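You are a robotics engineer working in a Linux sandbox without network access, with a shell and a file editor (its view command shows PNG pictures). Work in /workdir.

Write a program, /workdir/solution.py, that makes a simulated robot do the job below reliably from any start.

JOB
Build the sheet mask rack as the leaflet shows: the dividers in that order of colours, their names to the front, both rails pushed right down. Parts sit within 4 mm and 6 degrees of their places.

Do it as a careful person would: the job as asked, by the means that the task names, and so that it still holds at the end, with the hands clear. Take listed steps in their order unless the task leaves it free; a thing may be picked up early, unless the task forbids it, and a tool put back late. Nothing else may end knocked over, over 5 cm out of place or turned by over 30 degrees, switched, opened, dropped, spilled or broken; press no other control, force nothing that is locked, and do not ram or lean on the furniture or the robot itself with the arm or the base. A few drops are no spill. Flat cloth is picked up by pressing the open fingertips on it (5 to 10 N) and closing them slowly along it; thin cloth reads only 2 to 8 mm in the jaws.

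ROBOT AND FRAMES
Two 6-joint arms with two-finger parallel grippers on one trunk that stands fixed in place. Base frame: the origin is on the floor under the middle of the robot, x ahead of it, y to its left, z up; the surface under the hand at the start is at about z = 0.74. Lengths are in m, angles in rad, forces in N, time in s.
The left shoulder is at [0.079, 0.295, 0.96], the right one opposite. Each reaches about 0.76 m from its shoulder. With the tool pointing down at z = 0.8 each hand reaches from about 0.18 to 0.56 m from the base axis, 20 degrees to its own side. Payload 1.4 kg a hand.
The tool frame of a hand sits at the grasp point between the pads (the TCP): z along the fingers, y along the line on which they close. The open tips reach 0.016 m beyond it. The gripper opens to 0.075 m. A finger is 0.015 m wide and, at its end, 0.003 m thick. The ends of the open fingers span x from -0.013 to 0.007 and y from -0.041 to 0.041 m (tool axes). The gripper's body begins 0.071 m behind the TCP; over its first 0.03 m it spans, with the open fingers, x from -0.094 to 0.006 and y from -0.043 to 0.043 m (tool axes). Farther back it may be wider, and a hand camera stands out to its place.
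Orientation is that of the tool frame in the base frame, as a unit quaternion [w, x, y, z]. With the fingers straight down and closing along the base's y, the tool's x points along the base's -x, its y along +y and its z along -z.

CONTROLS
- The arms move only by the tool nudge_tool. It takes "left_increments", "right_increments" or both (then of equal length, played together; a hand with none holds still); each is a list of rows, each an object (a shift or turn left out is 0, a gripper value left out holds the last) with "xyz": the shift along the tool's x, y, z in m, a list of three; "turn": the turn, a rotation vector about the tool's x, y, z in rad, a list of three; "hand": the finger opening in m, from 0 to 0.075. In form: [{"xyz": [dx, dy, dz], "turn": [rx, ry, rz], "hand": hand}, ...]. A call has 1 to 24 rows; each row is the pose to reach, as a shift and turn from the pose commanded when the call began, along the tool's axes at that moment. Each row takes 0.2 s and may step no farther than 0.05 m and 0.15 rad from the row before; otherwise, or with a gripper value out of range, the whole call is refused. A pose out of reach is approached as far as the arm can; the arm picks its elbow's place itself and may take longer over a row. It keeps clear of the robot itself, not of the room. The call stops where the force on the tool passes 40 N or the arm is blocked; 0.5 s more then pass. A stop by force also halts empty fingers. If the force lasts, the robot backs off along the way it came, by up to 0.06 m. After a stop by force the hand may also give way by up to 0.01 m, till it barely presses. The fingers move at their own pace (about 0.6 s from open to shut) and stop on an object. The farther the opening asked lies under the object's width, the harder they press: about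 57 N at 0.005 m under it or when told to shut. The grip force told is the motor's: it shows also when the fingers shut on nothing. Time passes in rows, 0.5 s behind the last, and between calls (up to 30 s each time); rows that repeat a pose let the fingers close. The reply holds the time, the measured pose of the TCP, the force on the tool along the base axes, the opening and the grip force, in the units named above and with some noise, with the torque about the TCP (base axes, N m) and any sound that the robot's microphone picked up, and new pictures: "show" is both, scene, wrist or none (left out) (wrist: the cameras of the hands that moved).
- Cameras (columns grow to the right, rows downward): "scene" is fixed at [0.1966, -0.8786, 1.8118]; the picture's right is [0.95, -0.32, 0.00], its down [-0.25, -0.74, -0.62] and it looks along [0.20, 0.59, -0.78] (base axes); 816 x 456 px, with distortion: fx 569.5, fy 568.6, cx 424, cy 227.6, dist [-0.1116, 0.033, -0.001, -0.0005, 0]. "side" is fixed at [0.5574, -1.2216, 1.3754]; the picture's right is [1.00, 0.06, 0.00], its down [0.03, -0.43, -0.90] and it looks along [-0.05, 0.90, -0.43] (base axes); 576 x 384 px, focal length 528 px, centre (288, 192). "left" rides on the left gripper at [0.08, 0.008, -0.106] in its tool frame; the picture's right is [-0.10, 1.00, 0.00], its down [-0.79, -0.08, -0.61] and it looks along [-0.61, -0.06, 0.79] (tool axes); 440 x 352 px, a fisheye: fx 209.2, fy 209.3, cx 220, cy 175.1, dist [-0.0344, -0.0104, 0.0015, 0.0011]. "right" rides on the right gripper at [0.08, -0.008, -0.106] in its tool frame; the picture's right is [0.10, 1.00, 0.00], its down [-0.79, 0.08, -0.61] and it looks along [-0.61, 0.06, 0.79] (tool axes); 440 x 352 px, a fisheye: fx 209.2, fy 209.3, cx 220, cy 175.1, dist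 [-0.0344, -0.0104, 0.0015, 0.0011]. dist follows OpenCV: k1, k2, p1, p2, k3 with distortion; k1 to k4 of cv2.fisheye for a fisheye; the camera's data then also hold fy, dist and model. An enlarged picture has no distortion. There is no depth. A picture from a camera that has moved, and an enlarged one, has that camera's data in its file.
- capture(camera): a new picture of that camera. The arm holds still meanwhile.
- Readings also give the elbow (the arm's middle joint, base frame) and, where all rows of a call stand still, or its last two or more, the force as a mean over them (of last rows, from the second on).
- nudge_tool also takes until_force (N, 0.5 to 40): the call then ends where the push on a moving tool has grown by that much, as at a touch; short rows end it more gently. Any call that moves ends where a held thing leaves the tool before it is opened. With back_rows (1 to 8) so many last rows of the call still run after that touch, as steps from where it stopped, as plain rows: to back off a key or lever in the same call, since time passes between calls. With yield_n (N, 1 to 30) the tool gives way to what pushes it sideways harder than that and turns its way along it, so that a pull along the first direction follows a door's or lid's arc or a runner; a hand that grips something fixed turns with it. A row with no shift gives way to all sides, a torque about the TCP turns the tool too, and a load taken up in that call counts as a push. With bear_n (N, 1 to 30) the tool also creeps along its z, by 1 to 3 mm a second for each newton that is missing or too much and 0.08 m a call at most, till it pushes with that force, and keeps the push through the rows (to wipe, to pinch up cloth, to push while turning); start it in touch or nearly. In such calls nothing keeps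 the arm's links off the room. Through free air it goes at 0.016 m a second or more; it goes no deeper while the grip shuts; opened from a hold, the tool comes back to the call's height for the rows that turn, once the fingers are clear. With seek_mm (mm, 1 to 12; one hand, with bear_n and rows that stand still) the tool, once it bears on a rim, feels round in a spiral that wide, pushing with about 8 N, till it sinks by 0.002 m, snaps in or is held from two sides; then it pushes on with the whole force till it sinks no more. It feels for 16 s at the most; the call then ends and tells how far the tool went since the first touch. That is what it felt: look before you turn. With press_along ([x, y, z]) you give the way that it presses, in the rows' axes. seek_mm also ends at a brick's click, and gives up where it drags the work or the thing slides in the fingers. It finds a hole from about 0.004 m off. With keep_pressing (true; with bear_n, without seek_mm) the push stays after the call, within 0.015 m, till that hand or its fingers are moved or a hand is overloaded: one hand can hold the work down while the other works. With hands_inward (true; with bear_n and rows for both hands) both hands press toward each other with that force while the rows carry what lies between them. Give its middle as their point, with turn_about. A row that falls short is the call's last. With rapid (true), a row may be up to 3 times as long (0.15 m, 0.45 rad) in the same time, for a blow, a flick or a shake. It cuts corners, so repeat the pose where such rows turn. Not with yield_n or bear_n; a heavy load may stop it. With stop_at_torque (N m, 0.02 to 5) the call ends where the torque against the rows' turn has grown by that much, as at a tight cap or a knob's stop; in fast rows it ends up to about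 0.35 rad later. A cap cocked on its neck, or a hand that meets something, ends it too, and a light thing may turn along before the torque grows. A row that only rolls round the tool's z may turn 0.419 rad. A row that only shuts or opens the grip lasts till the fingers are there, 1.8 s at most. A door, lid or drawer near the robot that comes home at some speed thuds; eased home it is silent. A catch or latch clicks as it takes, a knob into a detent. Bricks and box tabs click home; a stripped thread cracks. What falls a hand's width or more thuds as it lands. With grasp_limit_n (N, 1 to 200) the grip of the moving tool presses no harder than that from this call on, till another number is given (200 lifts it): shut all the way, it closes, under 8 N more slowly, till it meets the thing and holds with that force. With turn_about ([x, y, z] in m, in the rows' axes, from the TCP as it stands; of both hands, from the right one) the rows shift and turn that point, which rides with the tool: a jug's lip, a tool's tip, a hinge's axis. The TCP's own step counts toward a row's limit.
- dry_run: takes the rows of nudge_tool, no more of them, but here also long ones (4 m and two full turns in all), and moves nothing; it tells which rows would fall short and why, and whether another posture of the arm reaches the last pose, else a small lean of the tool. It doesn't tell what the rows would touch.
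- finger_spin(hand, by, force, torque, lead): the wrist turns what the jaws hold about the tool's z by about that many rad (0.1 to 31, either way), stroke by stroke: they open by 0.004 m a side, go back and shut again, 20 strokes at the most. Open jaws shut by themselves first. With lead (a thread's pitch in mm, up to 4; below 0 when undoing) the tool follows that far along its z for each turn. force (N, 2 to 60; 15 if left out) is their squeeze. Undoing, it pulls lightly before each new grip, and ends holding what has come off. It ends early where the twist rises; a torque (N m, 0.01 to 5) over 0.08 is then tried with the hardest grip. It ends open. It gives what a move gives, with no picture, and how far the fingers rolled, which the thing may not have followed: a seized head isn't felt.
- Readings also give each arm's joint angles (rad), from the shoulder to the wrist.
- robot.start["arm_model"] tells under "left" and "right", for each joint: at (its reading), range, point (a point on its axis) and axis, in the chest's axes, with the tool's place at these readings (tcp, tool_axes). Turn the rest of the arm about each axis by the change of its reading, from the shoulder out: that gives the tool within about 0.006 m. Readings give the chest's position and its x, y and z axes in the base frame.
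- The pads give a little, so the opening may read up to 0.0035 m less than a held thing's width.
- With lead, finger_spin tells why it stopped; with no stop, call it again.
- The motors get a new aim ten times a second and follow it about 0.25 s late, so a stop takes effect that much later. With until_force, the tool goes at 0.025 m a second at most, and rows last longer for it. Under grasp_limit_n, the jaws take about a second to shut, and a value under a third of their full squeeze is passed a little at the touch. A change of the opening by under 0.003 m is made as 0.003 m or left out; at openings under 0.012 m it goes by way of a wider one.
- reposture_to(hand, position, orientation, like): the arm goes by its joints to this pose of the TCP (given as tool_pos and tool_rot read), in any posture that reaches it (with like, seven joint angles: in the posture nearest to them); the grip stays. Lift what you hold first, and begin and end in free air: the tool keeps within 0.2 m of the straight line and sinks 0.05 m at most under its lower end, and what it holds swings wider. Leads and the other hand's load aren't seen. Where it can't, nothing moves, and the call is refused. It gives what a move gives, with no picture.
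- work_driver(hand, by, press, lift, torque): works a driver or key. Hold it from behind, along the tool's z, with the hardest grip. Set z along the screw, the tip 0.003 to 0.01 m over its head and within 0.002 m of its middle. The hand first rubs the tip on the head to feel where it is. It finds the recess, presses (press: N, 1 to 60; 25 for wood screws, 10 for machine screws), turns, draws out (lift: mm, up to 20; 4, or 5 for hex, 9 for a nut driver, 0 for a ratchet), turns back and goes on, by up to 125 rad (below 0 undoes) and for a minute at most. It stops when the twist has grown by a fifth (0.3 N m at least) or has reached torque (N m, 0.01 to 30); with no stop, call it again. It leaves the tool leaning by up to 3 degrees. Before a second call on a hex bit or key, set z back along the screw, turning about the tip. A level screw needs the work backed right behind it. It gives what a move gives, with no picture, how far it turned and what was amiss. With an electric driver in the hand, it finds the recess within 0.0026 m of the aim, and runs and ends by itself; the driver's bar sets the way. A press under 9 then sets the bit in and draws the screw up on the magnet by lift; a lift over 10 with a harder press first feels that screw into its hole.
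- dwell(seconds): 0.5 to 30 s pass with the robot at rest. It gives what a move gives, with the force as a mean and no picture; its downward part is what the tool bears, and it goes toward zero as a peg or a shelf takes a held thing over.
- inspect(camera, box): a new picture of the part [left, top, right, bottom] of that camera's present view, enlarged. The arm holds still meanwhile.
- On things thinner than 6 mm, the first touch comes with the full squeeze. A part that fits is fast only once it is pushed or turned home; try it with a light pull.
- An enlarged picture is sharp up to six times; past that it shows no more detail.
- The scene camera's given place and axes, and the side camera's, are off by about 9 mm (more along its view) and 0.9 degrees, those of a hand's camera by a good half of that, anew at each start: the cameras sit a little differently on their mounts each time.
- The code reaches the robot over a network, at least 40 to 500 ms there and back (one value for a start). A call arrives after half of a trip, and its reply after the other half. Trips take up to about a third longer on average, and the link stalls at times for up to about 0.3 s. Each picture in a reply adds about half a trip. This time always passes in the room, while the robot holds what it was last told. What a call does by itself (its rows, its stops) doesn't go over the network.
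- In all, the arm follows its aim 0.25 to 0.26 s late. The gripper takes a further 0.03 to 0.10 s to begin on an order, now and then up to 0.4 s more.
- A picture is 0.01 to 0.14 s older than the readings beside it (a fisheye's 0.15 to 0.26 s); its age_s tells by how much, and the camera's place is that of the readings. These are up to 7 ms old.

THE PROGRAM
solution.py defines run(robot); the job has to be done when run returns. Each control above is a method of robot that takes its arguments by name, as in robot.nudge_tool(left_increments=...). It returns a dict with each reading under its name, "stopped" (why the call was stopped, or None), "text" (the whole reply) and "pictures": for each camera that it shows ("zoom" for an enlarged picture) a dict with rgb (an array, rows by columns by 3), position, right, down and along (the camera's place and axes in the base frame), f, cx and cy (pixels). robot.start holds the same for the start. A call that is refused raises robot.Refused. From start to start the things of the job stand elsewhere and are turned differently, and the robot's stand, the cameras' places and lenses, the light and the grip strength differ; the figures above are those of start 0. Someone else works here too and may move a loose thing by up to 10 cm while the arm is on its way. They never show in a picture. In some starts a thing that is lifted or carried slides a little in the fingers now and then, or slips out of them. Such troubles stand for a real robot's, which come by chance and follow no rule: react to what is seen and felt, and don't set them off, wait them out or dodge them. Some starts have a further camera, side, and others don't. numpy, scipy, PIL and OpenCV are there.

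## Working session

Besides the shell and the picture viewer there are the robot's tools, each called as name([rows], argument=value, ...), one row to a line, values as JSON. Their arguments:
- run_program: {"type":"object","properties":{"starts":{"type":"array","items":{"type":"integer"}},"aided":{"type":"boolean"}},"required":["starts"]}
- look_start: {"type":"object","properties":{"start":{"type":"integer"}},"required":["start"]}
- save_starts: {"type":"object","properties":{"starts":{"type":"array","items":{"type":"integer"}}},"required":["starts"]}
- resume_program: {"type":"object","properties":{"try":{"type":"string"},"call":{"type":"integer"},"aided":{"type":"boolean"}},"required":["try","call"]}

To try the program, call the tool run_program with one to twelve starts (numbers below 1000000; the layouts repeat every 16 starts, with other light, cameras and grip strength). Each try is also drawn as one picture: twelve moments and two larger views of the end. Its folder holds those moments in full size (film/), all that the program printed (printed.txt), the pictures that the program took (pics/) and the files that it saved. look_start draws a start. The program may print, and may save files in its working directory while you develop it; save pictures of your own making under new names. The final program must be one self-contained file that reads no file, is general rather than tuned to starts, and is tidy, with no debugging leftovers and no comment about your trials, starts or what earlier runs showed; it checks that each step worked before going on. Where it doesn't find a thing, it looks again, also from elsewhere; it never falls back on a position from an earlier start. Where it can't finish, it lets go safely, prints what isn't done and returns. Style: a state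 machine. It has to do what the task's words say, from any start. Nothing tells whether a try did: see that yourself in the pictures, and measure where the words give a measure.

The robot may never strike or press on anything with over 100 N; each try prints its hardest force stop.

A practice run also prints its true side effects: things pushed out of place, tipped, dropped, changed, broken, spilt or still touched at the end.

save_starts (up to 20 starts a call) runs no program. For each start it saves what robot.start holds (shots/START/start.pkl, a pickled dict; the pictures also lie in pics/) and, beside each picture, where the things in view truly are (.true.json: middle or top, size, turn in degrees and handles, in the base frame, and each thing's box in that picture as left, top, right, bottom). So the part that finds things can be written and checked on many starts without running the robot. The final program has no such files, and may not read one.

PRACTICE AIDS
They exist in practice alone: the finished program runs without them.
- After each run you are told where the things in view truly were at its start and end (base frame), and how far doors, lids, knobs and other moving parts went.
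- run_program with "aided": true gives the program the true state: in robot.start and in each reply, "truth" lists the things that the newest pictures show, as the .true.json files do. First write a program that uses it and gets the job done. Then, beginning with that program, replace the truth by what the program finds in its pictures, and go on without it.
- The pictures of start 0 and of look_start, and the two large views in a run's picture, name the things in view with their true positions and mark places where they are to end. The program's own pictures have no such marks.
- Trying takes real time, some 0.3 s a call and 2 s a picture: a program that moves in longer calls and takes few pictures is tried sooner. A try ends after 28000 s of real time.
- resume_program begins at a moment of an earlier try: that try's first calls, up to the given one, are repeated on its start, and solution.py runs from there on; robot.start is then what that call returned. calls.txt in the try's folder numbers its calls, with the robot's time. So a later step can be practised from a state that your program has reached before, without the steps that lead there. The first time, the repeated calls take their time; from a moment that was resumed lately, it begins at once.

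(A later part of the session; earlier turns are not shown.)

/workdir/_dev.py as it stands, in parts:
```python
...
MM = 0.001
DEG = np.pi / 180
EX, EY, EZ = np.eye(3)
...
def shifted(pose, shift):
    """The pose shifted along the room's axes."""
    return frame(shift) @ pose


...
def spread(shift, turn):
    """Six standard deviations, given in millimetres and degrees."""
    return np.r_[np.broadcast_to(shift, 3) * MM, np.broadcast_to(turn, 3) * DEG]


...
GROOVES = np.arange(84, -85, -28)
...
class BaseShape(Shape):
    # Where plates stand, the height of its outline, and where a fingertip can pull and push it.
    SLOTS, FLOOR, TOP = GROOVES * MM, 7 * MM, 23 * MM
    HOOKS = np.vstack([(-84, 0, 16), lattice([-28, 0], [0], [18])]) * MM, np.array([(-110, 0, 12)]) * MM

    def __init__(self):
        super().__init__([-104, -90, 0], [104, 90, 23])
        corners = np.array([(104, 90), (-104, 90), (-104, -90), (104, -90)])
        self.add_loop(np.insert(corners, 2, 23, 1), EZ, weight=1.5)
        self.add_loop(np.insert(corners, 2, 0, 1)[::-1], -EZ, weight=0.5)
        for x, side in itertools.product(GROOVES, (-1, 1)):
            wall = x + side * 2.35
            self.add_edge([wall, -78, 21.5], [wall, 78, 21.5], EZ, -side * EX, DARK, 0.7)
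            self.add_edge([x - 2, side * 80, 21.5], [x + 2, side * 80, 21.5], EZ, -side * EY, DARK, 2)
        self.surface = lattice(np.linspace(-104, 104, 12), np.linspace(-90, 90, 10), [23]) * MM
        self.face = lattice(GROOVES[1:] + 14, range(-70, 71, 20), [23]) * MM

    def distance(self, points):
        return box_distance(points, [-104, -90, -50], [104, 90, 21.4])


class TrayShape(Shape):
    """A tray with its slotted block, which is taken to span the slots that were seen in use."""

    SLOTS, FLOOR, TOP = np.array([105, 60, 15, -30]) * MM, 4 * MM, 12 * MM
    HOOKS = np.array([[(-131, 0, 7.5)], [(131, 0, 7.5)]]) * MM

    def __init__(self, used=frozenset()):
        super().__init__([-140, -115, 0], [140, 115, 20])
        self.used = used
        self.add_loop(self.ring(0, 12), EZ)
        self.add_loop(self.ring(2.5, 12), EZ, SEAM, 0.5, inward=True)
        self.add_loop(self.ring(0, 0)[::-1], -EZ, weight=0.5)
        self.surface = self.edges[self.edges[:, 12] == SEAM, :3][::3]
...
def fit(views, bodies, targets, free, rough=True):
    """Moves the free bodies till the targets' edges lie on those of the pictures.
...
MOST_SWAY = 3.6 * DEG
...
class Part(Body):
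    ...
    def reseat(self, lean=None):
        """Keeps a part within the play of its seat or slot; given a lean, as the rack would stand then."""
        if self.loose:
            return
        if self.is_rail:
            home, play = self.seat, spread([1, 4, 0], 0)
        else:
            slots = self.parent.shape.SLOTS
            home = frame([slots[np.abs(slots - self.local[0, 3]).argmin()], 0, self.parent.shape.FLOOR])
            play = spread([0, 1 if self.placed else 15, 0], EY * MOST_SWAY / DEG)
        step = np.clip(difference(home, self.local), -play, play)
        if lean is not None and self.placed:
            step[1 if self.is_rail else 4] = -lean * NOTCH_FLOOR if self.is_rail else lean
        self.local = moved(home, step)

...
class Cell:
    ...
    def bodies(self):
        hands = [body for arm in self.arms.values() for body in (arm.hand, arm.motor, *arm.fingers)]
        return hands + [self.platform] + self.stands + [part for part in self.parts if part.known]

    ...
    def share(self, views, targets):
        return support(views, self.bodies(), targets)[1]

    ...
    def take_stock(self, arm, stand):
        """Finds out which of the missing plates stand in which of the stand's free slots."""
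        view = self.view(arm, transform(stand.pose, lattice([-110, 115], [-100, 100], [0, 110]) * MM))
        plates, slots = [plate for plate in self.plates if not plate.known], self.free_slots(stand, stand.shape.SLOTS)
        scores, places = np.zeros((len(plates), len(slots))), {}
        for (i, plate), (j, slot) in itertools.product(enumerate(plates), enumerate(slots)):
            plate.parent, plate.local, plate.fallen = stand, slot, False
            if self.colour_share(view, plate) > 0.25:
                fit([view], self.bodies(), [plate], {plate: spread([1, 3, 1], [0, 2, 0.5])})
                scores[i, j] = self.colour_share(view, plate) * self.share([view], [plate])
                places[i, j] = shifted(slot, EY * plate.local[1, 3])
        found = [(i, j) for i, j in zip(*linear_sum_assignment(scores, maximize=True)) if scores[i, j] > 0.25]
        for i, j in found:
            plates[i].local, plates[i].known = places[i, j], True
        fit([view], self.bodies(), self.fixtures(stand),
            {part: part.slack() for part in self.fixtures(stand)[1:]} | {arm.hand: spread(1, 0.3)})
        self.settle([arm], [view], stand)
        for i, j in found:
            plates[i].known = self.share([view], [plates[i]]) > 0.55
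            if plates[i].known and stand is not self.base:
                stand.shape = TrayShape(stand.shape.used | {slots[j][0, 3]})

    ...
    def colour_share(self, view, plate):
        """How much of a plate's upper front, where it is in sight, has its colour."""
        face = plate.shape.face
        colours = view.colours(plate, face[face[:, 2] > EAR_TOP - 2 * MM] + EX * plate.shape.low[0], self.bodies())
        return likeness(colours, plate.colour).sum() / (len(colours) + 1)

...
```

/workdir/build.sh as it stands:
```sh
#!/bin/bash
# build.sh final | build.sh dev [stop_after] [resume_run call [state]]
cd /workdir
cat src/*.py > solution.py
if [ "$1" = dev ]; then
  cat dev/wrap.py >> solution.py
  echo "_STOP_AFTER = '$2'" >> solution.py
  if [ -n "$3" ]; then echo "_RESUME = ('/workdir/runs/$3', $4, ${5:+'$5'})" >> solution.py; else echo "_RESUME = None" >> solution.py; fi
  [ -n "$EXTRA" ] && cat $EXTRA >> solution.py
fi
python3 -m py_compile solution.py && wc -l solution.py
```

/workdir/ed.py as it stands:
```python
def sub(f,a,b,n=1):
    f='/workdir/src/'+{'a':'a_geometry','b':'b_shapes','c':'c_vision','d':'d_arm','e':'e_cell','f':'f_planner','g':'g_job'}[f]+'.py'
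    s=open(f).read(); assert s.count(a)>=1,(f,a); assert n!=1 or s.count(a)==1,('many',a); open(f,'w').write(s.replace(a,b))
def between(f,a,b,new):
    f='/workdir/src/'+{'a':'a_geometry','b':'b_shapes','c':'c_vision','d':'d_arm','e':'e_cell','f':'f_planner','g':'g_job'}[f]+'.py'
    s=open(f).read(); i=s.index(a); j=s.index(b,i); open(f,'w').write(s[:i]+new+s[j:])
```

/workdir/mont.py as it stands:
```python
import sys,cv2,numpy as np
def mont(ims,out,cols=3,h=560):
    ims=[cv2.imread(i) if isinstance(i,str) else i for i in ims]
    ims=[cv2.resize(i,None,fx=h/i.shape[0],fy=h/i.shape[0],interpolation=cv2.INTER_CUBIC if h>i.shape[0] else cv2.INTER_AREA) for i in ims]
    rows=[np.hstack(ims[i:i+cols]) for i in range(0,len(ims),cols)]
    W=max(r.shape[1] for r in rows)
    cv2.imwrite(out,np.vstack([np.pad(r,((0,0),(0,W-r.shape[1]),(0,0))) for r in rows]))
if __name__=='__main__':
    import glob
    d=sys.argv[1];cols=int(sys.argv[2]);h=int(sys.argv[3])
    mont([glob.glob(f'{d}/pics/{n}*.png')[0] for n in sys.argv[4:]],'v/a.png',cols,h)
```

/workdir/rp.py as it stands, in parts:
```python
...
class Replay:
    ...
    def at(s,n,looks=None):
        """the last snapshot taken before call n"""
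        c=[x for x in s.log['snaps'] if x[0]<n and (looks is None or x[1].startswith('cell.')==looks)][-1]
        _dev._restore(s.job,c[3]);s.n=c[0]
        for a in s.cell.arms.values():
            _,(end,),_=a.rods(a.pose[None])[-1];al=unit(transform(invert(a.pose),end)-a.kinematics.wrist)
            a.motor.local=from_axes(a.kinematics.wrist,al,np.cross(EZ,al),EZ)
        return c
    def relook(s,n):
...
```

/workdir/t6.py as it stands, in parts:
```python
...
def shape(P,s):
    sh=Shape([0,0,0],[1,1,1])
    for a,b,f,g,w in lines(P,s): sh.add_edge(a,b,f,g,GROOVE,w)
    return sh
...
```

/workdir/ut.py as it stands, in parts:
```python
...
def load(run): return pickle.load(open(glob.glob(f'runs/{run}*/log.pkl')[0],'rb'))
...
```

View /workdir/v/a.png

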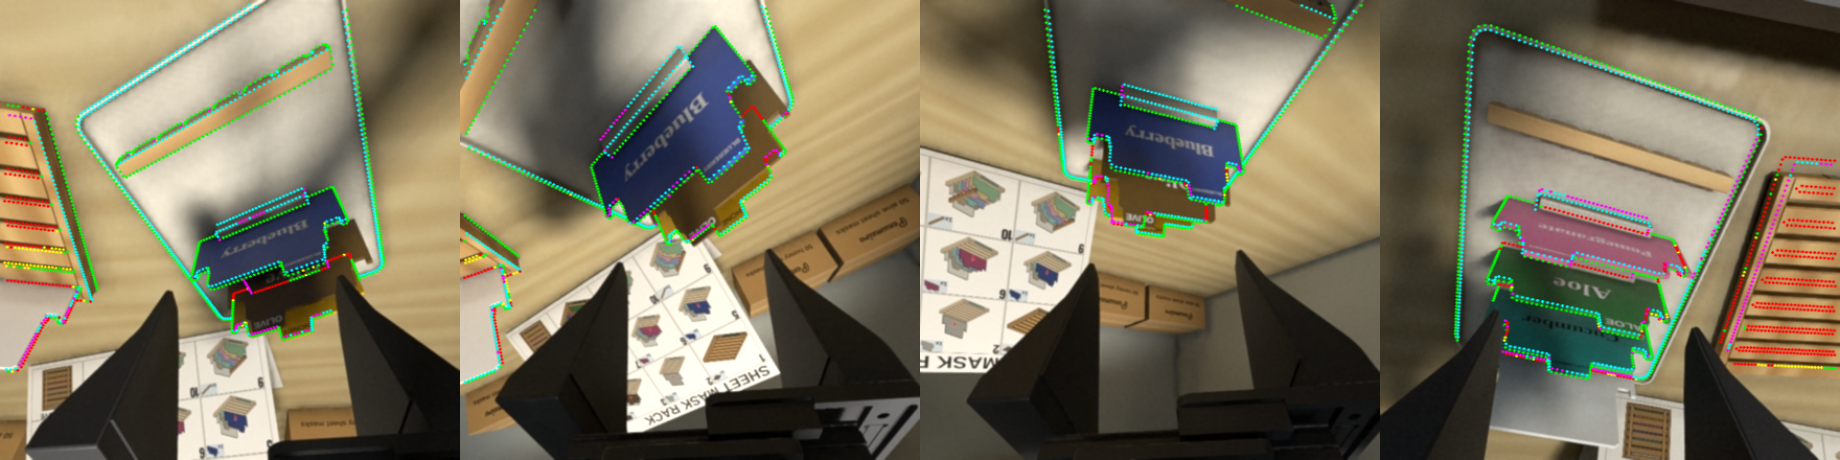

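```bash
cd /workdir && cat > t68.py <<'E'
from ed import *
sub('e','''            plate.parent, plate.local, plate.fallen = stand, slot, False
            if self.colour_share(view, plate) > 0.25:
                fit([view], self.bodies(), [plate], {plate: spread([1, 3, 1], [0, 2, 0.5])})
                scores[i, j] = self.colour_share(view, plate) * self.share([view], [plate])
                places[i, j] = shifted(slot, EY * plate.local[1, 3])
''','''            plate.parent, plate.local, plate.fallen = stand, slot, False
            for aside in stand.shape.ASIDE if self.colour_share(view, plate) > 0.25 else ():
                plate.local = shifted(slot, EY * aside)
                fit([view], self.bodies(), [plate], {plate: spread([1, 3, 1], [0, 2, 0.5])})
                score = self.colour_share(view, plate) * self.share([view], [plate]) - 0.1 * (aside != 0)
                if score > scores[i, j]:
                    scores[i, j], places[i, j] = score, shifted(slot, EY * plate.local[1, 3])
''')
sub('b','''    # Where plates stand, the height of its outline, and where a fingertip can pull and push it.
    SLOTS, FLOOR, TOP = GROOVES * MM, 7 * MM, 23 * MM
''','''    # Where plates stand, how far aside, the height of its outline, and where a fingertip can pull and push it.
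    SLOTS, ASIDE, FLOOR, TOP = GROOVES * MM, [0], 7 * MM, 23 * MM
''')
sub('b','''    SLOTS, FLOOR, TOP = np.array([105, 60, 15, -30]) * MM, 4 * MM, 12 * MM
''','''    SLOTS, ASIDE = np.array([105, 60, 15, -30]) * MM, np.array([0, -12, 12, -24, 24]) * MM
    FLOOR, TOP = 4 * MM, 12 * MM
''')
sub('e','''play = spread([0, 1 if self.placed else 15, 0], EY * MOST_SWAY / DEG)''','''play = spread([0, 1 if self.placed else 30, 0], EY * MOST_SWAY / DEG)''')
E
python3 t68.py; cat > t69.py <<'E'
"""python3 t69.py RUN... : replays every take_stock; prints plates' places in their stands"""
import sys,rp,time
from rp import *
for run in sys.argv[1:]:
    R=Replay(run);c=R.cell
    for a in R.log['snaps']:
        if a[1]!='cell.take_stock': continue
        R.at(a[0]+1,True);miss=[p for p in c.plates if not p.known]
        if not miss: continue
        t=time.time();name,res,views=R.relook(a[0]+1)
        print(run[-3:],a[0]+1,'%.0fs'%(time.time()-t),' '.join('%s%+.0f/%+.0f(%.2f)'%(p.colour[:2],p.local[0,3]/MM,p.local[1,3]/MM,c.share(views,[p])) if p.known else '' for p in miss).split(),flush=True)
E
export OMP_NUM_THREADS=1 OPENBLAS_NUM_THREADS=1
(python3 t69.py 043_start129 043_start125 043_start120 043_start121 043_start122 043_start123 043_start124 043_start126 043_start127 043_start128 > /tmp/a.txt 2>&1 & sleep 2; python3 t69.py 043_start130 043_start131 040_start103 040_start108 040_start109 040_start111 040_start112 040_start113 040_start114 040_start115 040_start116 040_start117 039_start102 > /tmp/b.txt 2>&1; wait); cat /tmp/a.txt /tmp/b.txt | tr -d "',[]"
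```

```text
129 8 1s wh+105/+2(0.87) cu+61/+2(0.91) po-30/+2(0.92) al+16/+2(0.92)
129 19 1s ol+60/-0(0.86) bl+15/+0(0.93) ho+105/-0(0.88)
129 110 1s 
129 118 1s ol+60/+14(0.85)
129 141 0s ol+60/+14(0.91)
129 181 0s ol+60/+14(0.92)
129 221 0s ol+60/+15(0.91)
129 260 0s ol+60/+14(0.94)
125 17 1s cu+60/+4(0.87) po-28/+2(0.84) al+14/+2(0.82)
125 32 1s ol+60/+1(0.80) bl+15/-0(0.96) ho+105/+0(0.87)
125 58 0s 
125 100 0s wh+105/+2(0.92)
120 8 1s wh+105/+0(0.92) cu+60/-0(0.93) po-30/-0(0.93) al+15/-0(0.91)
120 20 1s ol+59/-0(0.92) bl+14/-0(0.95) ho+105/-0(0.89)
121 8 1s wh+105/-0(0.95) cu+60/-1(0.92) po-30/-0(0.95) al+15/-1(0.95)
121 19 1s ol+60/+0(0.84) bl+15/+0(0.97) ho+105/+0(0.94)
122 8 2s wh+105/+0(0.94) cu+60/+0(0.96) po-30/+0(0.96) al+15/+0(0.97)
122 23 1s ol+60/+0(0.88) bl+15/-0(0.96) ho+105/+0(0.86)
123 8 1s wh+105/-0(0.94) cu+60/-0(0.95) po-30/-0(0.96) al+15/-0(0.94)
123 19 1s ol+60/-0(0.96) bl+15/-0(0.97) ho+105/-0(0.89)
124 8 1s wh+105/-0(0.96) cu+60/-1(0.95) po-30/-0(0.96) al+15/-1(0.95)
124 19 1s ol+60/+0(0.89) bl+15/+0(0.94) ho+105/+0(0.92)
126 8 2s wh+105/-0(0.96) cu+60/-0(0.93) po-30/-0(0.83) al+15/-0(0.92)
126 19 1s ol+60/+0(0.91) bl+15/-0(0.97) ho+105/+0(0.95)
127 8 2s wh+105/-0(0.96) cu+60/-0(0.94) po-30/-0(0.97) al+15/-0(0.95)
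127 19 1s ol+60/-0(0.91) bl+15/-0(0.96) ho+105/-0(0.91)
128 8 2s wh+105/-0(0.95) cu+60/-0(0.96) po-30/-0(0.96) al+15/-0(0.95)
128 21 1s ol+60/-0(0.89) bl+15/-0(0.96) ho+105/-0(0.91)
130 12 1s wh+105/-1(0.92) cu+59/-1(0.92) po-32/-0(0.96) al+14/-1(0.94)
130 23 1s ol+60/-0(0.94) bl+15/-0(0.94) ho+105/-0(0.92)
131 8 2s wh+104/+2(0.88) cu+59/+1(0.94) po-32/+2(0.94) al+13/+1(0.91)
131 19 1s ol+60/-0(0.80) bl+15/-0(0.95) ho+105/+0(0.89)
103 8 1s wh+105/-0(0.95) cu+60/-1(0.88) po-30/-0(0.97) al+15/-1(0.90)
103 19 1s ol+60/-2(0.75) bl+13/-1(0.93) ho+105/-2(0.87)
108 8 1s wh+105/-0(0.95) cu+60/-1(0.87) po-30/-0(0.93) al+15/-1(0.92)
108 19 1s ol+60/+0(0.88) bl+15/+0(0.93) ho+105/+0(0.91)
109 11 2s wh+105/+2(0.90) cu+59/+1(0.94) po-30/+2(0.60) al+13/+1(0.94)
109 30 1s ol+60/+0(0.96) bl+15/-0(0.97) ho+105/-0(0.92)
111 8 2s wh+105/-0(0.96) cu+60/-0(0.96) po-30/-0(0.97) al+15/-0(0.96)
111 19 1s ol+60/-0(0.94) bl+15/-0(0.96) ho+105/-0(0.89)
112 8 2s wh+105/+0(0.93) cu+60/+0(0.96) po-30/+0(0.96) al+15/+0(0.96)
112 21 1s ol+60/-0(0.92) bl+15/-0(0.96) ho+105/-1(0.86)
113 8 1s wh+105/+2(0.92) cu+61/+2(0.95) po-30/+2(0.94) al+16/+2(0.94)
113 22 1s ol+60/-0(0.84) bl+15/-0(0.94) ho+105/-0(0.91)
114 9 1s wh+104/-1(0.88) cu+60/-1(0.88) po-32/-0(0.93) al+14/-1(0.91)
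114 20 1s ol+60/-0(0.94) bl+15/-0(0.94) ho+105/-0(0.91)
115 8 1s wh+105/+0(0.90) cu+60/-0(0.94) po-30/+0(0.95) al+15/-0(0.94)
115 20 1s ol+60/-0(0.90) bl+15/-0(0.95) ho+105/-0(0.90)
116 8 1s wh+105/+0(0.96) cu+60/-0(0.91) po-30/-0(0.95) al+15/-1(0.95)
116 19 1s ol+60/+0(0.95) bl+15/-0(0.97) ho+105/-0(0.94)
117 8 1s wh+105/+0(0.91) cu+60/-0(0.96) po-30/+0(0.95) al+15/-0(0.94)
117 23 1s ol+60/+0(0.87) bl+15/+0(0.92) ho+105/+0(0.87)
102 197 0s 
102 227 0s 
```

```bash
cd /workdir; ./build.sh dev
```

```text
2657 solution.py
```

run_program(starts=[129,132,133,134,135,136,137,138,139,140,141,142], aided=true)

```text
start 129: the program ran to its end; ended at 1001 s after 421 calls; force stops 0; side effects: none; picture: runs/044_start129/film.png
truly, at the start (base frame, m): grooved base middle [0.42, -0.173, 0.751], turned -102.0 degrees; back plate middle [0.532, -0.45, 0.811], turned -84.0 degrees; olive divider middle [0.488, 0.136, 0.801], turned -69.0 degrees; cucumber divider middle [0.481, -0.456, 0.801], turned -84.0 degrees; blueberry divider middle [0.446, 0.12, 0.801], turned -69.0 degrees; pomegranate divider middle [0.394, -0.466, 0.795], turned -84.0 degrees; honey divider middle [0.532, 0.153, 0.795], turned -69.0 degrees; aloe divider middle [0.439, -0.461, 0.795], turned -84.0 degrees; notched rail middle [0.348, 0.082, 0.755], turned 21.0 degrees; notched rail middle [0.333, -0.472, 0.755], turned 6.0 degrees; right file tray middle [0.424, -0.462, 0.75], turned -84.0 degrees; left file tray middle [0.434, 0.115, 0.75], turned -69.0 degrees
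truly, at the end (base frame, m): grooved base middle [0.42, -0.173, 0.751], turned -102.0 degrees; back plate middle [0.502, -0.19, 0.814], turned -102.0 degrees; olive divider middle [0.475, -0.184, 0.804], turned -102.0 degrees; cucumber divider middle [0.447, -0.179, 0.804], turned -102.0 degrees; blueberry divider middle [0.42, -0.174, 0.804], turned -102.0 degrees; pomegranate divider middle [0.392, -0.168, 0.798], turned -102.0 degrees; honey divider middle [0.365, -0.162, 0.798], turned -102.0 degrees; aloe divider middle [0.337, -0.157, 0.798], turned -102.0 degrees; notched rail middle [0.433, -0.108, 0.81], turned -102.0 degrees; notched rail middle [0.406, -0.239, 0.81], turned 79.0 degrees; right file tray middle [0.424, -0.462, 0.75], turned -84.0 degrees; left file tray middle [0.434, 0.115, 0.75], turned -69.0 degrees
The rack is built.

start 132: the program ran to its end; ended at 1270 s after 531 calls; force stops 0; side effects: none; picture: runs/044_start132/film.png
truly, at the start (base frame, m): grooved base middle [0.464, -0.17, 0.751], turned -96.0 degrees; back plate middle [0.586, -0.406, 0.811], turned -86.0 degrees; olive divider middle [0.516, 0.159, 0.801], turned -88.0 degrees; cucumber divider middle [0.535, -0.409, 0.801], turned -86.0 degrees; blueberry divider middle [0.471, 0.157, 0.801], turned -88.0 degrees; pomegranate divider middle [0.448, -0.415, 0.795], turned -86.0 degrees; honey divider middle [0.564, 0.16, 0.795], turned -88.0 degrees; aloe divider middle [0.493, -0.412, 0.795], turned -86.0 degrees; notched rail middle [0.367, 0.154, 0.755], turned 2.0 degrees; notched rail middle [0.386, -0.42, 0.755], turned 4.0 degrees; left file tray middle [0.459, 0.157, 0.75], turned -88.0 degrees; right file tray middle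 [0.478, -0.413, 0.75], turned -86.0 degrees
truly, at the end (base frame, m): grooved base middle [0.464, -0.17, 0.751], turned -96.0 degrees; back plate middle [0.547, -0.179, 0.814], turned -96.0 degrees; olive divider middle [0.519, -0.176, 0.804], turned -96.0 degrees; cucumber divider middle [0.492, -0.173, 0.804], turned -96.0 degrees; blueberry divider middle [0.464, -0.17, 0.804], turned -96.0 degrees; pomegranate divider middle [0.436, -0.167, 0.798], turned -96.0 degrees; honey divider middle [0.408, -0.164, 0.798], turned -96.0 degrees; aloe divider middle [0.38, -0.161, 0.798], turned -96.0 degrees; notched rail middle [0.471, -0.104, 0.809], turned -96.0 degrees; notched rail middle [0.457, -0.236, 0.809], turned 84.0 degrees; right file tray middle [0.452, -0.418, 0.75], turned -86.0 degrees; left file tray middle [0.458, 0.157, 0.75], turned -88.0 degrees
pick: the right arm does not reach the back plate this way
      445 find_loose FAIL at [359.97 156.62 744.17] up [0.01 0.   1.  ] [l 38 0.04]
The rack is built.

start 133: the program ran to its end; ended at 1086 s after 451 calls; force stops 0; side effects: none; picture: runs/044_start133/film.png
truly, at the start (base frame, m): grooved base middle [0.436, -0.168, 0.751], turned -89.0 degrees; back plate middle [0.496, -0.439, 0.811], turned -93.0 degrees; olive divider middle [0.427, 0.213, 0.801], turned -95.0 degrees; cucumber divider middle [0.446, -0.437, 0.801], turned -93.0 degrees; blueberry divider middle [0.383, 0.217, 0.801], turned -95.0 degrees; pomegranate divider middle [0.358, -0.433, 0.795], turned -93.0 degrees; honey divider middle [0.475, 0.209, 0.795], turned -95.0 degrees; aloe divider middle [0.403, -0.435, 0.795], turned -93.0 degrees; notched rail middle [0.278, 0.226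, 0.755], turned -5.0 degrees; notched rail middle [0.296, -0.43, 0.755], turned -3.0 degrees; left file tray middle [0.37, 0.218, 0.75], turned -95.0 degrees; right file tray middle [0.388, -0.434, 0.75], turned -93.0 degrees
truly, at the end (base frame, m): grooved base middle [0.436, -0.168, 0.751], turned -89.0 degrees; back plate middle [0.52, -0.167, 0.814], turned -90.0 degrees; olive divider middle [0.492, -0.168, 0.804], turned -89.0 degrees; cucumber divider middle [0.464, -0.167, 0.804], turned -89.0 degrees; blueberry divider middle [0.436, -0.168, 0.804], turned -89.0 degrees; pomegranate divider middle [0.408, -0.168, 0.798], turned -89.0 degrees; honey divider middle [0.38, -0.168, 0.798], turned -89.0 degrees; aloe divider middle [0.351, -0.168, 0.798], turned -90.0 degrees; notched rail middle [0.435, -0.101, 0.809], turned 91.0 degrees; notched rail middle [0.436, -0.235, 0.809], turned 90.0 degrees; right file tray middle [0.388, -0.434, 0.75], turned -93.0 degrees; left file tray middle [0.37, 0.218, 0.75], turned -95.0 degrees
      7 locate FAIL Rtray 40.0/3.9 [r 143 0.77]
      10 locate FAIL Rtray 5.1/0.8 [r 144 0.66]
      25 locate FAIL Ltray 86.9/6.1 [l 101 0.65]
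The rack is built.

start 134: the program ran to its end; ended at 1321 s after 602 calls; force stops 0; side effects: none; picture: runs/044_start134/film.png
truly, at the start (base frame, m): grooved base middle [0.499, -0.115, 0.751], turned -89.0 degrees; back plate middle [0.582, -0.395, 0.811], turned -100.0 degrees; olive divider middle [0.534, 0.156, 0.801], turned -101.0 degrees; cucumber divider middle [0.532, -0.387, 0.801], turned -100.0 degrees; blueberry divider middle [0.49, 0.165, 0.801], turned -101.0 degrees; pomegranate divider middle [0.446, -0.372, 0.795], turned -100.0 degrees; honey divider middle [0.58, 0.147, 0.795], turned -101.0 degrees; aloe divider middle [0.49, -0.38, 0.795], turned -100.0 degrees; notched rail middle [0.387, 0.185, 0.755], turned -11.0 degrees; notched rail middle [0.385, -0.362, 0.755], turned -10.0 degrees; left file tray middle [0.477, 0.167, 0.75], turned -101.0 degrees; right file tray middle [0.475, -0.377, 0.75], turned -100.0 degrees
truly, at the end (base frame, m): grooved base middle [0.485, -0.116, 0.751], turned -89.0 degrees; back plate middle [0.569, -0.114, 0.814], turned -89.0 degrees; olive divider middle [0.541, -0.115, 0.804], turned -89.0 degrees; cucumber divider middle [0.513, -0.115, 0.804], turned -89.0 degrees; blueberry divider middle [0.485, -0.116, 0.804], turned -89.0 degrees; pomegranate divider middle [0.457, -0.116, 0.798], turned -89.0 degrees; honey divider middle [0.429, -0.117, 0.798], turned -89.0 degrees; aloe divider middle [0.401, -0.117, 0.798], turned -89.0 degrees; notched rail middle [0.484, -0.049, 0.809], turned 91.0 degrees; notched rail middle [0.487, -0.183, 0.809], turned -89.0 degrees; right file tray middle [0.455, -0.372, 0.75], turned -99.0 degrees; left file tray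 middle [0.439, 0.175, 0.75], turned -102.0 degrees
truly, parts that move: pink gift box lid flap turns from 90 (shut) to 0 (open) degrees: 0 at the start, 0 to 0 on the way, 0 at the end
   call 177 STOP stopped in row 5 (right hand): the held thing left the tool; the commanded pose   
approach: the cucumber divider has slipped out
plan: neither hand can bring the left rail to its place
The rack is built.

start 135: the program ran to its end; ended at 1160 s after 508 calls; force stops 0; side effects: none; picture: runs/044_start135/film.png
truly, at the start (base frame, m): grooved base middle [0.493, -0.158, 0.751], turned -91.0 degrees; back plate middle [0.589, -0.417, 0.811], turned -75.0 degrees; olive divider middle [0.522, 0.094, 0.801], turned -99.0 degrees; cucumber divider middle [0.54, -0.429, 0.801], turned -75.0 degrees; blueberry divider middle [0.478, 0.101, 0.801], turned -99.0 degrees; pomegranate divider middle [0.455, -0.451, 0.795], turned -75.0 degrees; honey divider middle [0.569, 0.087, 0.795], turned -99.0 degrees; aloe divider middle [0.498, -0.44, 0.795], turned -75.0 degrees; notched rail middle [0.374, 0.116, 0.755], turned -9.0 degrees; notched rail middle [0.395, -0.467, 0.755], turned 15.0 degrees; left file tray middle [0.465, 0.103, 0.75], turned -99.0 degrees; right file tray middle [0.484, -0.444, 0.75], turned -75.0 degrees
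truly, at the end (base frame, m): grooved base middle [0.465, -0.159, 0.751], turned -90.0 degrees; back plate middle [0.548, -0.158, 0.814], turned -90.0 degrees; olive divider middle [0.52, -0.159, 0.804], turned -90.0 degrees; cucumber divider middle [0.492, -0.159, 0.804], turned -90.0 degrees; blueberry divider middle [0.464, -0.159, 0.804], turned -90.0 degrees; pomegranate divider middle [0.436, -0.159, 0.798], turned -90.0 degrees; honey divider middle [0.408, -0.159, 0.798], turned -90.0 degrees; aloe divider middle [0.38, -0.159, 0.798], turned -90.0 degrees; notched rail middle [0.464, -0.092, 0.809], turned -90.0 degrees; notched rail middle [0.464, -0.226, 0.809], turned 90.0 degrees; right file tray middle [0.484, -0.444, 0.75], turned -75.0 degrees; left file tray middle [0.437, 0.106, 0.75], turned -98.0 degrees
truly, parts that move: pink gift box right back ear turns from 90 (shut) to 0 (open) degrees: 0 at the start, 0 to 0 on the way, 0 at the end; pink gift box right lid wing turns from 90 (shut) to 0 (open) degrees: 0 at the start, 0 to 0 on the way, 0 at the end; pink gift box right side turns from 90 (shut) to 0 (open) degrees: 0 at the start, 0 to 0 on the way, 0 at the end; pink gift box right front ear turns from 90 (shut) to 0 (open) degrees: -0 at the start, -0 to -0 on the way, -0 at the end; pink gift box inner wall turns from 90 (shut) to 0 (open) degrees: -0 at the start, -0 to -0 on the way, -0 at the end
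The rack is built.

start 136: the program ran to its end; ended at 1062 s after 475 calls; force stops 0; side effects: none; picture: runs/044_start136/film.png
truly, at the start (base frame, m): grooved base middle [0.504, -0.107, 0.751], turned -90.0 degrees; back plate middle [0.564, -0.347, 0.811], turned -94.0 degrees; olive divider middle [0.525, 0.227, 0.801], turned -78.0 degrees; cucumber divider middle [0.514, -0.344, 0.801], turned -94.0 degrees; blueberry divider middle [0.481, 0.217, 0.801], turned -78.0 degrees; pomegranate divider middle [0.426, -0.338, 0.795], turned -94.0 degrees; honey divider middle [0.571, 0.236, 0.795], turned -78.0 degrees; aloe divider middle [0.471, -0.341, 0.795], turned -94.0 degrees; notched rail middle [0.378, 0.196, 0.755], turned 12.0 degrees; notched rail middle [0.364, -0.334, 0.755], turned -4.0 degrees; left file tray middle [0.468, 0.215, 0.75], turned -78.0 degrees; right file tray middle [0.456, -0.34, 0.75], turned -94.0 degrees
truly, at the end (base frame, m): grooved base middle [0.504, -0.107, 0.751], turned -90.0 degrees; back plate middle [0.588, -0.108, 0.814], turned -90.0 degrees; olive divider middle [0.559, -0.108, 0.804], turned -90.0 degrees; cucumber divider middle [0.531, -0.108, 0.804], turned -90.0 degrees; blueberry divider middle [0.503, -0.108, 0.804], turned -90.0 degrees; pomegranate divider middle [0.475, -0.108, 0.798], turned -90.0 degrees; honey divider middle [0.447, -0.108, 0.798], turned -90.0 degrees; aloe divider middle [0.419, -0.107, 0.798], turned -90.0 degrees; notched rail middle [0.503, -0.041, 0.81], turned 90.0 degrees; notched rail middle [0.503, -0.174, 0.81], turned -90.0 degrees; right file tray middle [0.429, -0.337, 0.75], turned -94.0 degrees; left file tray middle [0.468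, 0.215, 0.75], turned -78.0 degrees
The rack is built.

start 137: the program ran to its end; ended at 1089 s after 487 calls; force stops 0; side effects: none; picture: runs/044_start137/film.png
truly, at the start (base frame, m): grooved base middle [0.464, -0.137, 0.751], turned -87.0 degrees; back plate middle [0.577, -0.409, 0.811], turned -90.0 degrees; olive divider middle [0.535, 0.17, 0.801], turned -83.0 degrees; cucumber divider middle [0.527, -0.409, 0.801], turned -90.0 degrees; blueberry divider middle [0.49, 0.164, 0.801], turned -83.0 degrees; pomegranate divider middle [0.439, -0.409, 0.795], turned -90.0 degrees; honey divider middle [0.582, 0.176, 0.795], turned -83.0 degrees; aloe divider middle [0.484, -0.409, 0.795], turned -90.0 degrees; notched rail middle [0.386, 0.15, 0.755], turned 7.0 degrees; notched rail middle [0.377, -0.408, 0.755], turned 0.0 degrees; right file tray middle [0.469, -0.409, 0.75], turned -90.0 degrees; left file tray middle [0.478, 0.162, 0.75], turned -83.0 degrees
truly, at the end (base frame, m): grooved base middle [0.464, -0.137, 0.751], turned -87.0 degrees; back plate middle [0.548, -0.133, 0.814], turned -87.0 degrees; olive divider middle [0.52, -0.135, 0.804], turned -87.0 degrees; cucumber divider middle [0.492, -0.136, 0.804], turned -87.0 degrees; blueberry divider middle [0.464, -0.138, 0.804], turned -87.0 degrees; pomegranate divider middle [0.436, -0.139, 0.798], turned -87.0 degrees; honey divider middle [0.408, -0.14, 0.798], turned -87.0 degrees; aloe divider middle [0.38, -0.141, 0.798], turned -87.0 degrees; notched rail middle [0.461, -0.071, 0.809], turned 93.0 degrees; notched rail middle [0.467, -0.204, 0.809], turned 93.0 degrees; right file tray middle [0.443, -0.408, 0.75], turned -90.0 degrees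; left file tray middle [0.477, 0.162, 0.75], turned -83.0 degrees
The rack is built.

start 138: the program ran to its end; ended at 1057 s after 497 calls; force stops 0; side effects: none; picture: runs/044_start138/film.png
truly, at the start (base frame, m): grooved base middle [0.431, -0.175, 0.751], turned -93.0 degrees; back plate middle [0.537, -0.47, 0.811], turned -100.0 degrees; olive divider middle [0.474, 0.194, 0.801], turned -83.0 degrees; cucumber divider middle [0.487, -0.461, 0.801], turned -100.0 degrees; blueberry divider middle [0.429, 0.189, 0.801], turned -83.0 degrees; pomegranate divider middle [0.401, -0.446, 0.795], turned -100.0 degrees; honey divider middle [0.521, 0.2, 0.795], turned -83.0 degrees; aloe divider middle [0.445, -0.454, 0.795], turned -100.0 degrees; notched rail middle [0.325, 0.176, 0.755], turned 7.0 degrees; notched rail middle [0.34, -0.435, 0.755], turned -10.0 degrees; left file tray middle [0.416, 0.187, 0.75], turned -83.0 degrees; right file tray middle [0.43, -0.451, 0.75], turned -100.0 degrees
truly, at the end (base frame, m): grooved base middle [0.431, -0.175, 0.751], turned -93.0 degrees; back plate middle [0.514, -0.18, 0.814], turned -93.0 degrees; olive divider middle [0.487, -0.178, 0.804], turned -93.0 degrees; cucumber divider middle [0.459, -0.177, 0.804], turned -93.0 degrees; blueberry divider middle [0.431, -0.175, 0.804], turned -93.0 degrees; pomegranate divider middle [0.403, -0.174, 0.798], turned -93.0 degrees; honey divider middle [0.375, -0.172, 0.798], turned -93.0 degrees; aloe divider middle [0.347, -0.171, 0.798], turned -93.0 degrees; notched rail middle [0.435, -0.108, 0.81], turned 87.0 degrees; notched rail middle [0.428, -0.242, 0.81], turned 87.0 degrees; right file tray middle [0.43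, -0.451, 0.75], turned -100.0 degrees; left file tray middle [0.419, 0.187, 0.75], turned -83.0 degrees
      18 locate FAIL Ltray 43.0/10.9 [l 125 0.92]
pick: the right arm does not reach the back plate this way
The rack is built.

start 139: the program ran to its end; ended at 947 s after 421 calls; force stops 0; side effects: none; picture: runs/044_start139/film.png
truly, at the start (base frame, m): grooved base middle [0.435, -0.164, 0.751], turned -92.0 degrees; back plate middle [0.539, -0.393, 0.811], turned -86.0 degrees; olive divider middle [0.476, 0.178, 0.801], turned -80.0 degrees; cucumber divider middle [0.488, -0.396, 0.801], turned -86.0 degrees; blueberry divider middle [0.432, 0.17, 0.801], turned -80.0 degrees; pomegranate divider middle [0.401, -0.402, 0.795], turned -86.0 degrees; honey divider middle [0.523, 0.186, 0.795], turned -80.0 degrees; aloe divider middle [0.446, -0.399, 0.795], turned -86.0 degrees; notched rail middle [0.329, 0.152, 0.755], turned 10.0 degrees; notched rail middle [0.339, -0.406, 0.755], turned 4.0 degrees; right file tray middle [0.431, -0.4, 0.75], turned -86.0 degrees; left file tray middle [0.419, 0.168, 0.75], turned -80.0 degrees
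truly, at the end (base frame, m): grooved base middle [0.435, -0.164, 0.751], turned -92.0 degrees; back plate middle [0.52, -0.167, 0.814], turned -92.0 degrees; olive divider middle [0.491, -0.166, 0.804], turned -92.0 degrees; cucumber divider middle [0.463, -0.165, 0.804], turned -92.0 degrees; blueberry divider middle [0.435, -0.163, 0.804], turned -92.0 degrees; pomegranate divider middle [0.407, -0.162, 0.798], turned -92.0 degrees; honey divider middle [0.38, -0.161, 0.798], turned -92.0 degrees; aloe divider middle [0.351, -0.16, 0.798], turned -92.0 degrees; notched rail middle [0.438, -0.097, 0.809], turned 88.0 degrees; notched rail middle [0.433, -0.23, 0.809], turned 88.0 degrees; right file tray middle [0.431, -0.4, 0.75], turned -86.0 degrees; left file tray middle [0.42, 0.168, 0.75], turned -80.0 degrees
The rack is built.

start 140: the program ran to its end; ended at 954 s after 441 calls; force stops 0; side effects: none; picture: runs/044_start140/film.png
truly, at the start (base frame, m): grooved base middle [0.483, -0.173, 0.751], turned -82.0 degrees; back plate middle [0.587, -0.437, 0.811], turned -88.0 degrees; olive divider middle [0.51, 0.11, 0.801], turned -87.0 degrees; cucumber divider middle [0.536, -0.438, 0.801], turned -88.0 degrees; blueberry divider middle [0.465, 0.108, 0.801], turned -87.0 degrees; pomegranate divider middle [0.449, -0.441, 0.795], turned -88.0 degrees; honey divider middle [0.557, 0.112, 0.795], turned -87.0 degrees; aloe divider middle [0.494, -0.44, 0.795], turned -88.0 degrees; notched rail middle [0.361, 0.103, 0.755], turned 3.0 degrees; notched rail middle [0.387, -0.444, 0.755], turned 2.0 degrees; right file tray middle [0.479, -0.44, 0.75], turned -88.0 degrees
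truly, at the end (base frame, m): grooved base middle [0.457, -0.176, 0.751], turned -82.0 degrees; back plate middle [0.54, -0.164, 0.814], turned -82.0 degrees; olive divider middle [0.512, -0.168, 0.804], turned -82.0 degrees; cucumber divider middle [0.485, -0.172, 0.804], turned -82.0 degrees; blueberry divider middle [0.457, -0.176, 0.804], turned -82.0 degrees; pomegranate divider middle [0.429, -0.18, 0.798], turned -82.0 degrees; honey divider middle [0.402, -0.184, 0.798], turned -82.0 degrees; aloe divider middle [0.374, -0.188, 0.798], turned -82.0 degrees; notched rail middle [0.448, -0.11, 0.809], turned -81.0 degrees; notched rail middle [0.467, -0.242, 0.809], turned 98.0 degrees; right file tray middle [0.478, -0.44, 0.75], turned -88.0 degrees; left file tray middle [0.453, 0.107, 0.75], turned -87.0 degrees
truly, parts that move: pink gift box right back ear turns from 90 (shut) to 0 (open) degrees: 0 at the start, 0 to 0 on the way, 0 at the end; pink gift box right lid wing turns from 90 (shut) to 0 (open) degrees: 0 at the start, 0 to 0 on the way, 0 at the end; pink gift box lid turns from 90 (shut) to 0 (open) degrees: 0 at the start, 0 to 0 on the way, 0 at the end
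The rack is built.

start 141: the program ran to its end; ended at 927 s after 403 calls; force stops 0; side effects: none; picture: runs/044_start141/film.png
truly, at the start (base frame, m): grooved base middle [0.344, -0.16, 0.751], turned -86.0 degrees; back plate middle [0.445, -0.418, 0.811], turned -97.0 degrees; olive divider middle [0.39, 0.177, 0.801], turned -92.0 degrees; cucumber divider middle [0.395, -0.412, 0.801], turned -97.0 degrees; blueberry divider middle [0.345, 0.179, 0.801], turned -92.0 degrees; pomegranate divider middle [0.308, -0.401, 0.795], turned -97.0 degrees; honey divider middle [0.438, 0.175, 0.795], turned -92.0 degrees; aloe divider middle [0.352, -0.407, 0.795], turned -97.0 degrees; notched rail middle [0.241, 0.183, 0.755], turned -2.0 degrees; notched rail middle [0.246, -0.394, 0.755], turned -7.0 degrees; right file tray middle [0.337, -0.405, 0.75], turned -97.0 degrees; left file tray middle [0.333, 0.179, 0.75], turned -92.0 degrees; rack leaflet middle [0.629, -0.163, 0.873], turned -97.0 degrees
truly, at the end (base frame, m): grooved base middle [0.344, -0.16, 0.751], turned -86.0 degrees; back plate middle [0.427, -0.155, 0.814], turned -86.0 degrees; olive divider middle [0.399, -0.157, 0.804], turned -86.0 degrees; cucumber divider middle [0.371, -0.159, 0.804], turned -86.0 degrees; blueberry divider middle [0.344, -0.161, 0.804], turned -86.0 degrees; pomegranate divider middle [0.316, -0.162, 0.798], turned -86.0 degrees; honey divider middle [0.288, -0.164, 0.798], turned -86.0 degrees; aloe divider middle [0.26, -0.166, 0.798], turned -86.0 degrees; notched rail middle [0.339, -0.094, 0.809], turned -86.0 degrees; notched rail middle [0.348, -0.227, 0.809], turned 94.0 degrees; right file tray middle [0.337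, -0.405, 0.75], turned -97.0 degrees; left file tray middle [0.333, 0.179, 0.75], turned -92.0 degrees; rack leaflet middle [0.629, -0.163, 0.873], turned -97.0 degrees
      4 locate FAIL base 77.1/1.7 [r 516 0.25]
      10 locate FAIL Rtray 78.3/8.9 [r 95 0.97]
      24 locate FAIL Ltray 93.8/4.2 [l 91 0.92]
The rack is built.

start 142: the program ran to its end; ended at 1298 s after 498 calls; force stops 0; side effects: none; picture: runs/044_start142/film.png
truly, at the start (base frame, m): grooved base middle [0.488, -0.116, 0.751], turned -97.0 degrees; back plate middle [0.584, -0.378, 0.811], turned -85.0 degrees; olive divider middle [0.534, 0.131, 0.801], turned -93.0 degrees; cucumber divider middle [0.534, -0.383, 0.801], turned -85.0 degrees; blueberry divider middle [0.489, 0.134, 0.801], turned -93.0 degrees; pomegranate divider middle [0.446, -0.391, 0.795], turned -85.0 degrees; honey divider middle [0.581, 0.129, 0.795], turned -93.0 degrees; aloe divider middle [0.491, -0.387, 0.795], turned -85.0 degrees; notched rail middle [0.384, 0.14, 0.755], turned -3.0 degrees; notched rail middle [0.385, -0.397, 0.755], turned 5.0 degrees; right file tray middle [0.476, -0.388, 0.75], turned -85.0 degrees; left file tray middle [0.476, 0.134, 0.75], turned -93.0 degrees
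truly, at the end (base frame, m): grooved base middle [0.488, -0.116, 0.751], turned -97.0 degrees; back plate middle [0.571, -0.125, 0.814], turned -97.0 degrees; olive divider middle [0.544, -0.122, 0.804], turned -97.0 degrees; cucumber divider middle [0.516, -0.119, 0.804], turned -97.0 degrees; blueberry divider middle [0.488, -0.116, 0.804], turned -97.0 degrees; pomegranate divider middle [0.46, -0.113, 0.798], turned -97.0 degrees; honey divider middle [0.432, -0.109, 0.798], turned -97.0 degrees; aloe divider middle [0.405, -0.106, 0.798], turned -97.0 degrees; notched rail middle [0.496, -0.05, 0.809], turned 84.0 degrees; notched rail middle [0.48, -0.182, 0.809], turned 84.0 degrees; right file tray middle [0.453, -0.392, 0.75], turned -85.0 degrees; left file tray middle [0.437, 0.137, 0.75], turned -93.0 degrees
The rack is built.
```

```bash
cd /workdir && ./build.sh final; n=$(grep -n "neither hand" runs/044_start134/trace.txt | cut -d: -f1); sed -n "$((n-6)),$((n+32))p" runs/044_start134/trace.txt | cut -c1-150; python3 - <<'E'
import pickle
L=pickle.load(open('/workdir/runs/044_start134/log.pkl','rb'))
last=None
for n,(a,b,r) in sorted(L['calls'].items()):
    for t in r.get('truth') or []:
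        if 'rail' in t['name'] and t['centre'][1]>0:
            k=(t['centre'],t['yaw'])
            if last is None or max(abs(x-y) for x,y in zip(k[0],last[0]))>.004: print(n,k);last=k
E
```

```text
2457 solution.py
      474 look ok base 2.3/0.3 Lhand 0.9/0.1 [l 519 0.94] off [-0.55 -4.24  0.    0.    0.   -0.32] sway 5.8 4.3 4.3 4.6 4.8 4.6 4.7
      476 look ok base 0.4/0.1 Lhand 0.3/0.1 [l 487 0.93] off [-0.51 -4.26  0.    0.    0.   -0.35] sway 4.3 5.4 4.1 4.5 4.9 4.6 4.7
   call 479 STOP stopped in row 9 (left hand): the force on the tool changed by as much as was as  
480 t989 cpu270 VERIFY left rail left 
      482 look ok base 2.0/0.2 Lhand 0.6/0.2 [l 536 0.94] off [-0.49 -4.26  0.    0.    0.   -0.23] sway 7.1 4.4 4.6 4.7 4.9 4.6 4.6
482 t991 cpu273 PLAN left rail left 
plan: neither hand can bring the left rail to its place
482 t991 cpu274 RECOVER left rail left 
484 t1002 cpu274 SURVEY left rail left 
      487 look ok base 1.0/0.4 Rhand 1.6/0.4 [r 595 0.94] off [-1.54 -4.81  3.65 -1.84  0.28 -0.74] sway 4.9 4.9 5.0 4.9 4.8 4.8 4.7
      489 look ok Rtray 2.3/0.0 Rhand 2.3/0.2 [r 394 0.97]
      490 take_stock - Rhand 0.8/0.2 [r 353 0.98]
      495 look ok base 0.5/0.2 Lhand 1.1/0.4 [l 660 0.95] off [ 0.11 -4.47  3.64 -1.83  0.29  0.18] sway 3.8 5.0 4.8 4.7 4.8 4.7 4.5
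      497 look ok Ltray 0.8/0.2 Lhand 0.8/0.5 [l 356 0.98]
      498 take_stock - Lhand 0.7/0.2 [l 332 0.99]
499 t1038 cpu283 NEXT_PART left rail left 
499 t1038 cpu283 PRESS left rail left 
      503 look ok base 1.4/0.0 Lhand 1.7/0.1 [l 526 0.93] off [-0.45 -4.21  0.    0.    0.   -0.23] sway 5.6 3.8 4.6 4.6 4.7 4.6 4.6
      505 look ok base 0.9/0.1 Lhand 0.2/0.1 [l 528 0.93] off [-0.61 -4.12  0.    0.    0.   -0.35] sway 5.9 3.8 4.5 4.7 4.7 4.4 4.5
      507 look ok base 0.2/0.0 Lhand 0.2/0.1 [l 487 0.93] off [-0.55 -4.09  0.    0.    0.   -0.35] sway 4.3 4.9 4.5 4.5 4.9 4.5 4.6
   call 510 STOP stopped in row 8 (left hand): the force on the tool changed by as much as was as  
511 t1070 cpu295 VERIFY left rail left 
      513 look ok base 2.0/0.1 Lhand 0.4/0.2 [l 543 0.94] off [-0.56 -4.16  0.    0.    0.   -0.26] sway 7.4 3.9 4.6 4.6 4.7 4.6 4.6
513 t1071 cpu299 NEXT_PART left rail left 
513 t1071 cpu299 PLAN right rail left 
513 t1071 cpu299 PICK right rail right y-19 z30 h-1 l+20
      516 look ok Rtray 1.3/0.2 Rhand 1.8/0.7 [r 340 0.92]
      518 look ok Rtray 1.1/0.1 Rhand 1.0/0.3 [r 319 0.92]
      520 look ok Rtray 1.0/0.1 Rhand 0.5/0.1 [r 264 0.92]
525 t1095 cpu300 CARRY right rail right y-18 z30 h-1 l+20
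525 t1095 cpu300 APPROACH right rail right y-18 z30 h-1 l+20
531 t1118 cpu303 ALIGN right rail right y-18 z30 h-1 l+20
      533 look ok base 1.7/0.3 Rhand 1.9/0.1 Lhand 2.6/0.6 load 1.1/0.8 [l 476 0.92] (75 0.97) [r 536 0.96] (44 0.92) off [ -24.14   -6.09   48.99   2
      537 look ok base 1.3/0.3 Rhand 0.4/0.1 Lhand 1.0/0.3 load 0.3/0.1 [l 443 0.90] (69 0.96) [r 555 0.92] (44 0.95) off [  -2.01   -2.84   23.62   2
      540 look ok base 0.4/0.2 Rhand 0.6/0.2 Lhand 0.5/0.2 load 0.1/0.1 [l 450 0.90] (73 0.96) [r 538 0.94] (44 0.95) off [  -3.13   -5.29   24.98   2
      543 look ok base 0.3/0.1 Rhand 0.4/0.1 Lhand 0.4/0.0 load 0.0/0.0 [l 447 0.90] (74 0.95) [r 543 0.93] (44 0.95) off [  -3.48   -4.82   25.65   2
543 t1149 cpu335 INSERT right rail right y-19 z31 h-1 l+20
      546 look ok base 0.3/0.1 Rhand 0.9/0.3 Lhand 0.7/0.1 load 0.3/0.1 [l 441 0.91] (41 0.92) [r 483 0.92] (42 0.94) off [  3.23   0.24   5.41 -21.57
546 t1162 cpu343 RELEASE right rail right y-19 z31 h-1 l+20
1 ([0.387, 0.185, 0.755], -11.0)
305 ([0.445, 0.187, 0.755], -11.0)
314 ([0.413, 0.194, 0.755], -11.0)
315 ([0.407, 0.195, 0.755], -11.0)
418 ([0.409, 0.194, 0.783], -12.0)
419 ([0.466, 0.069, 0.853], 80.0)
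```

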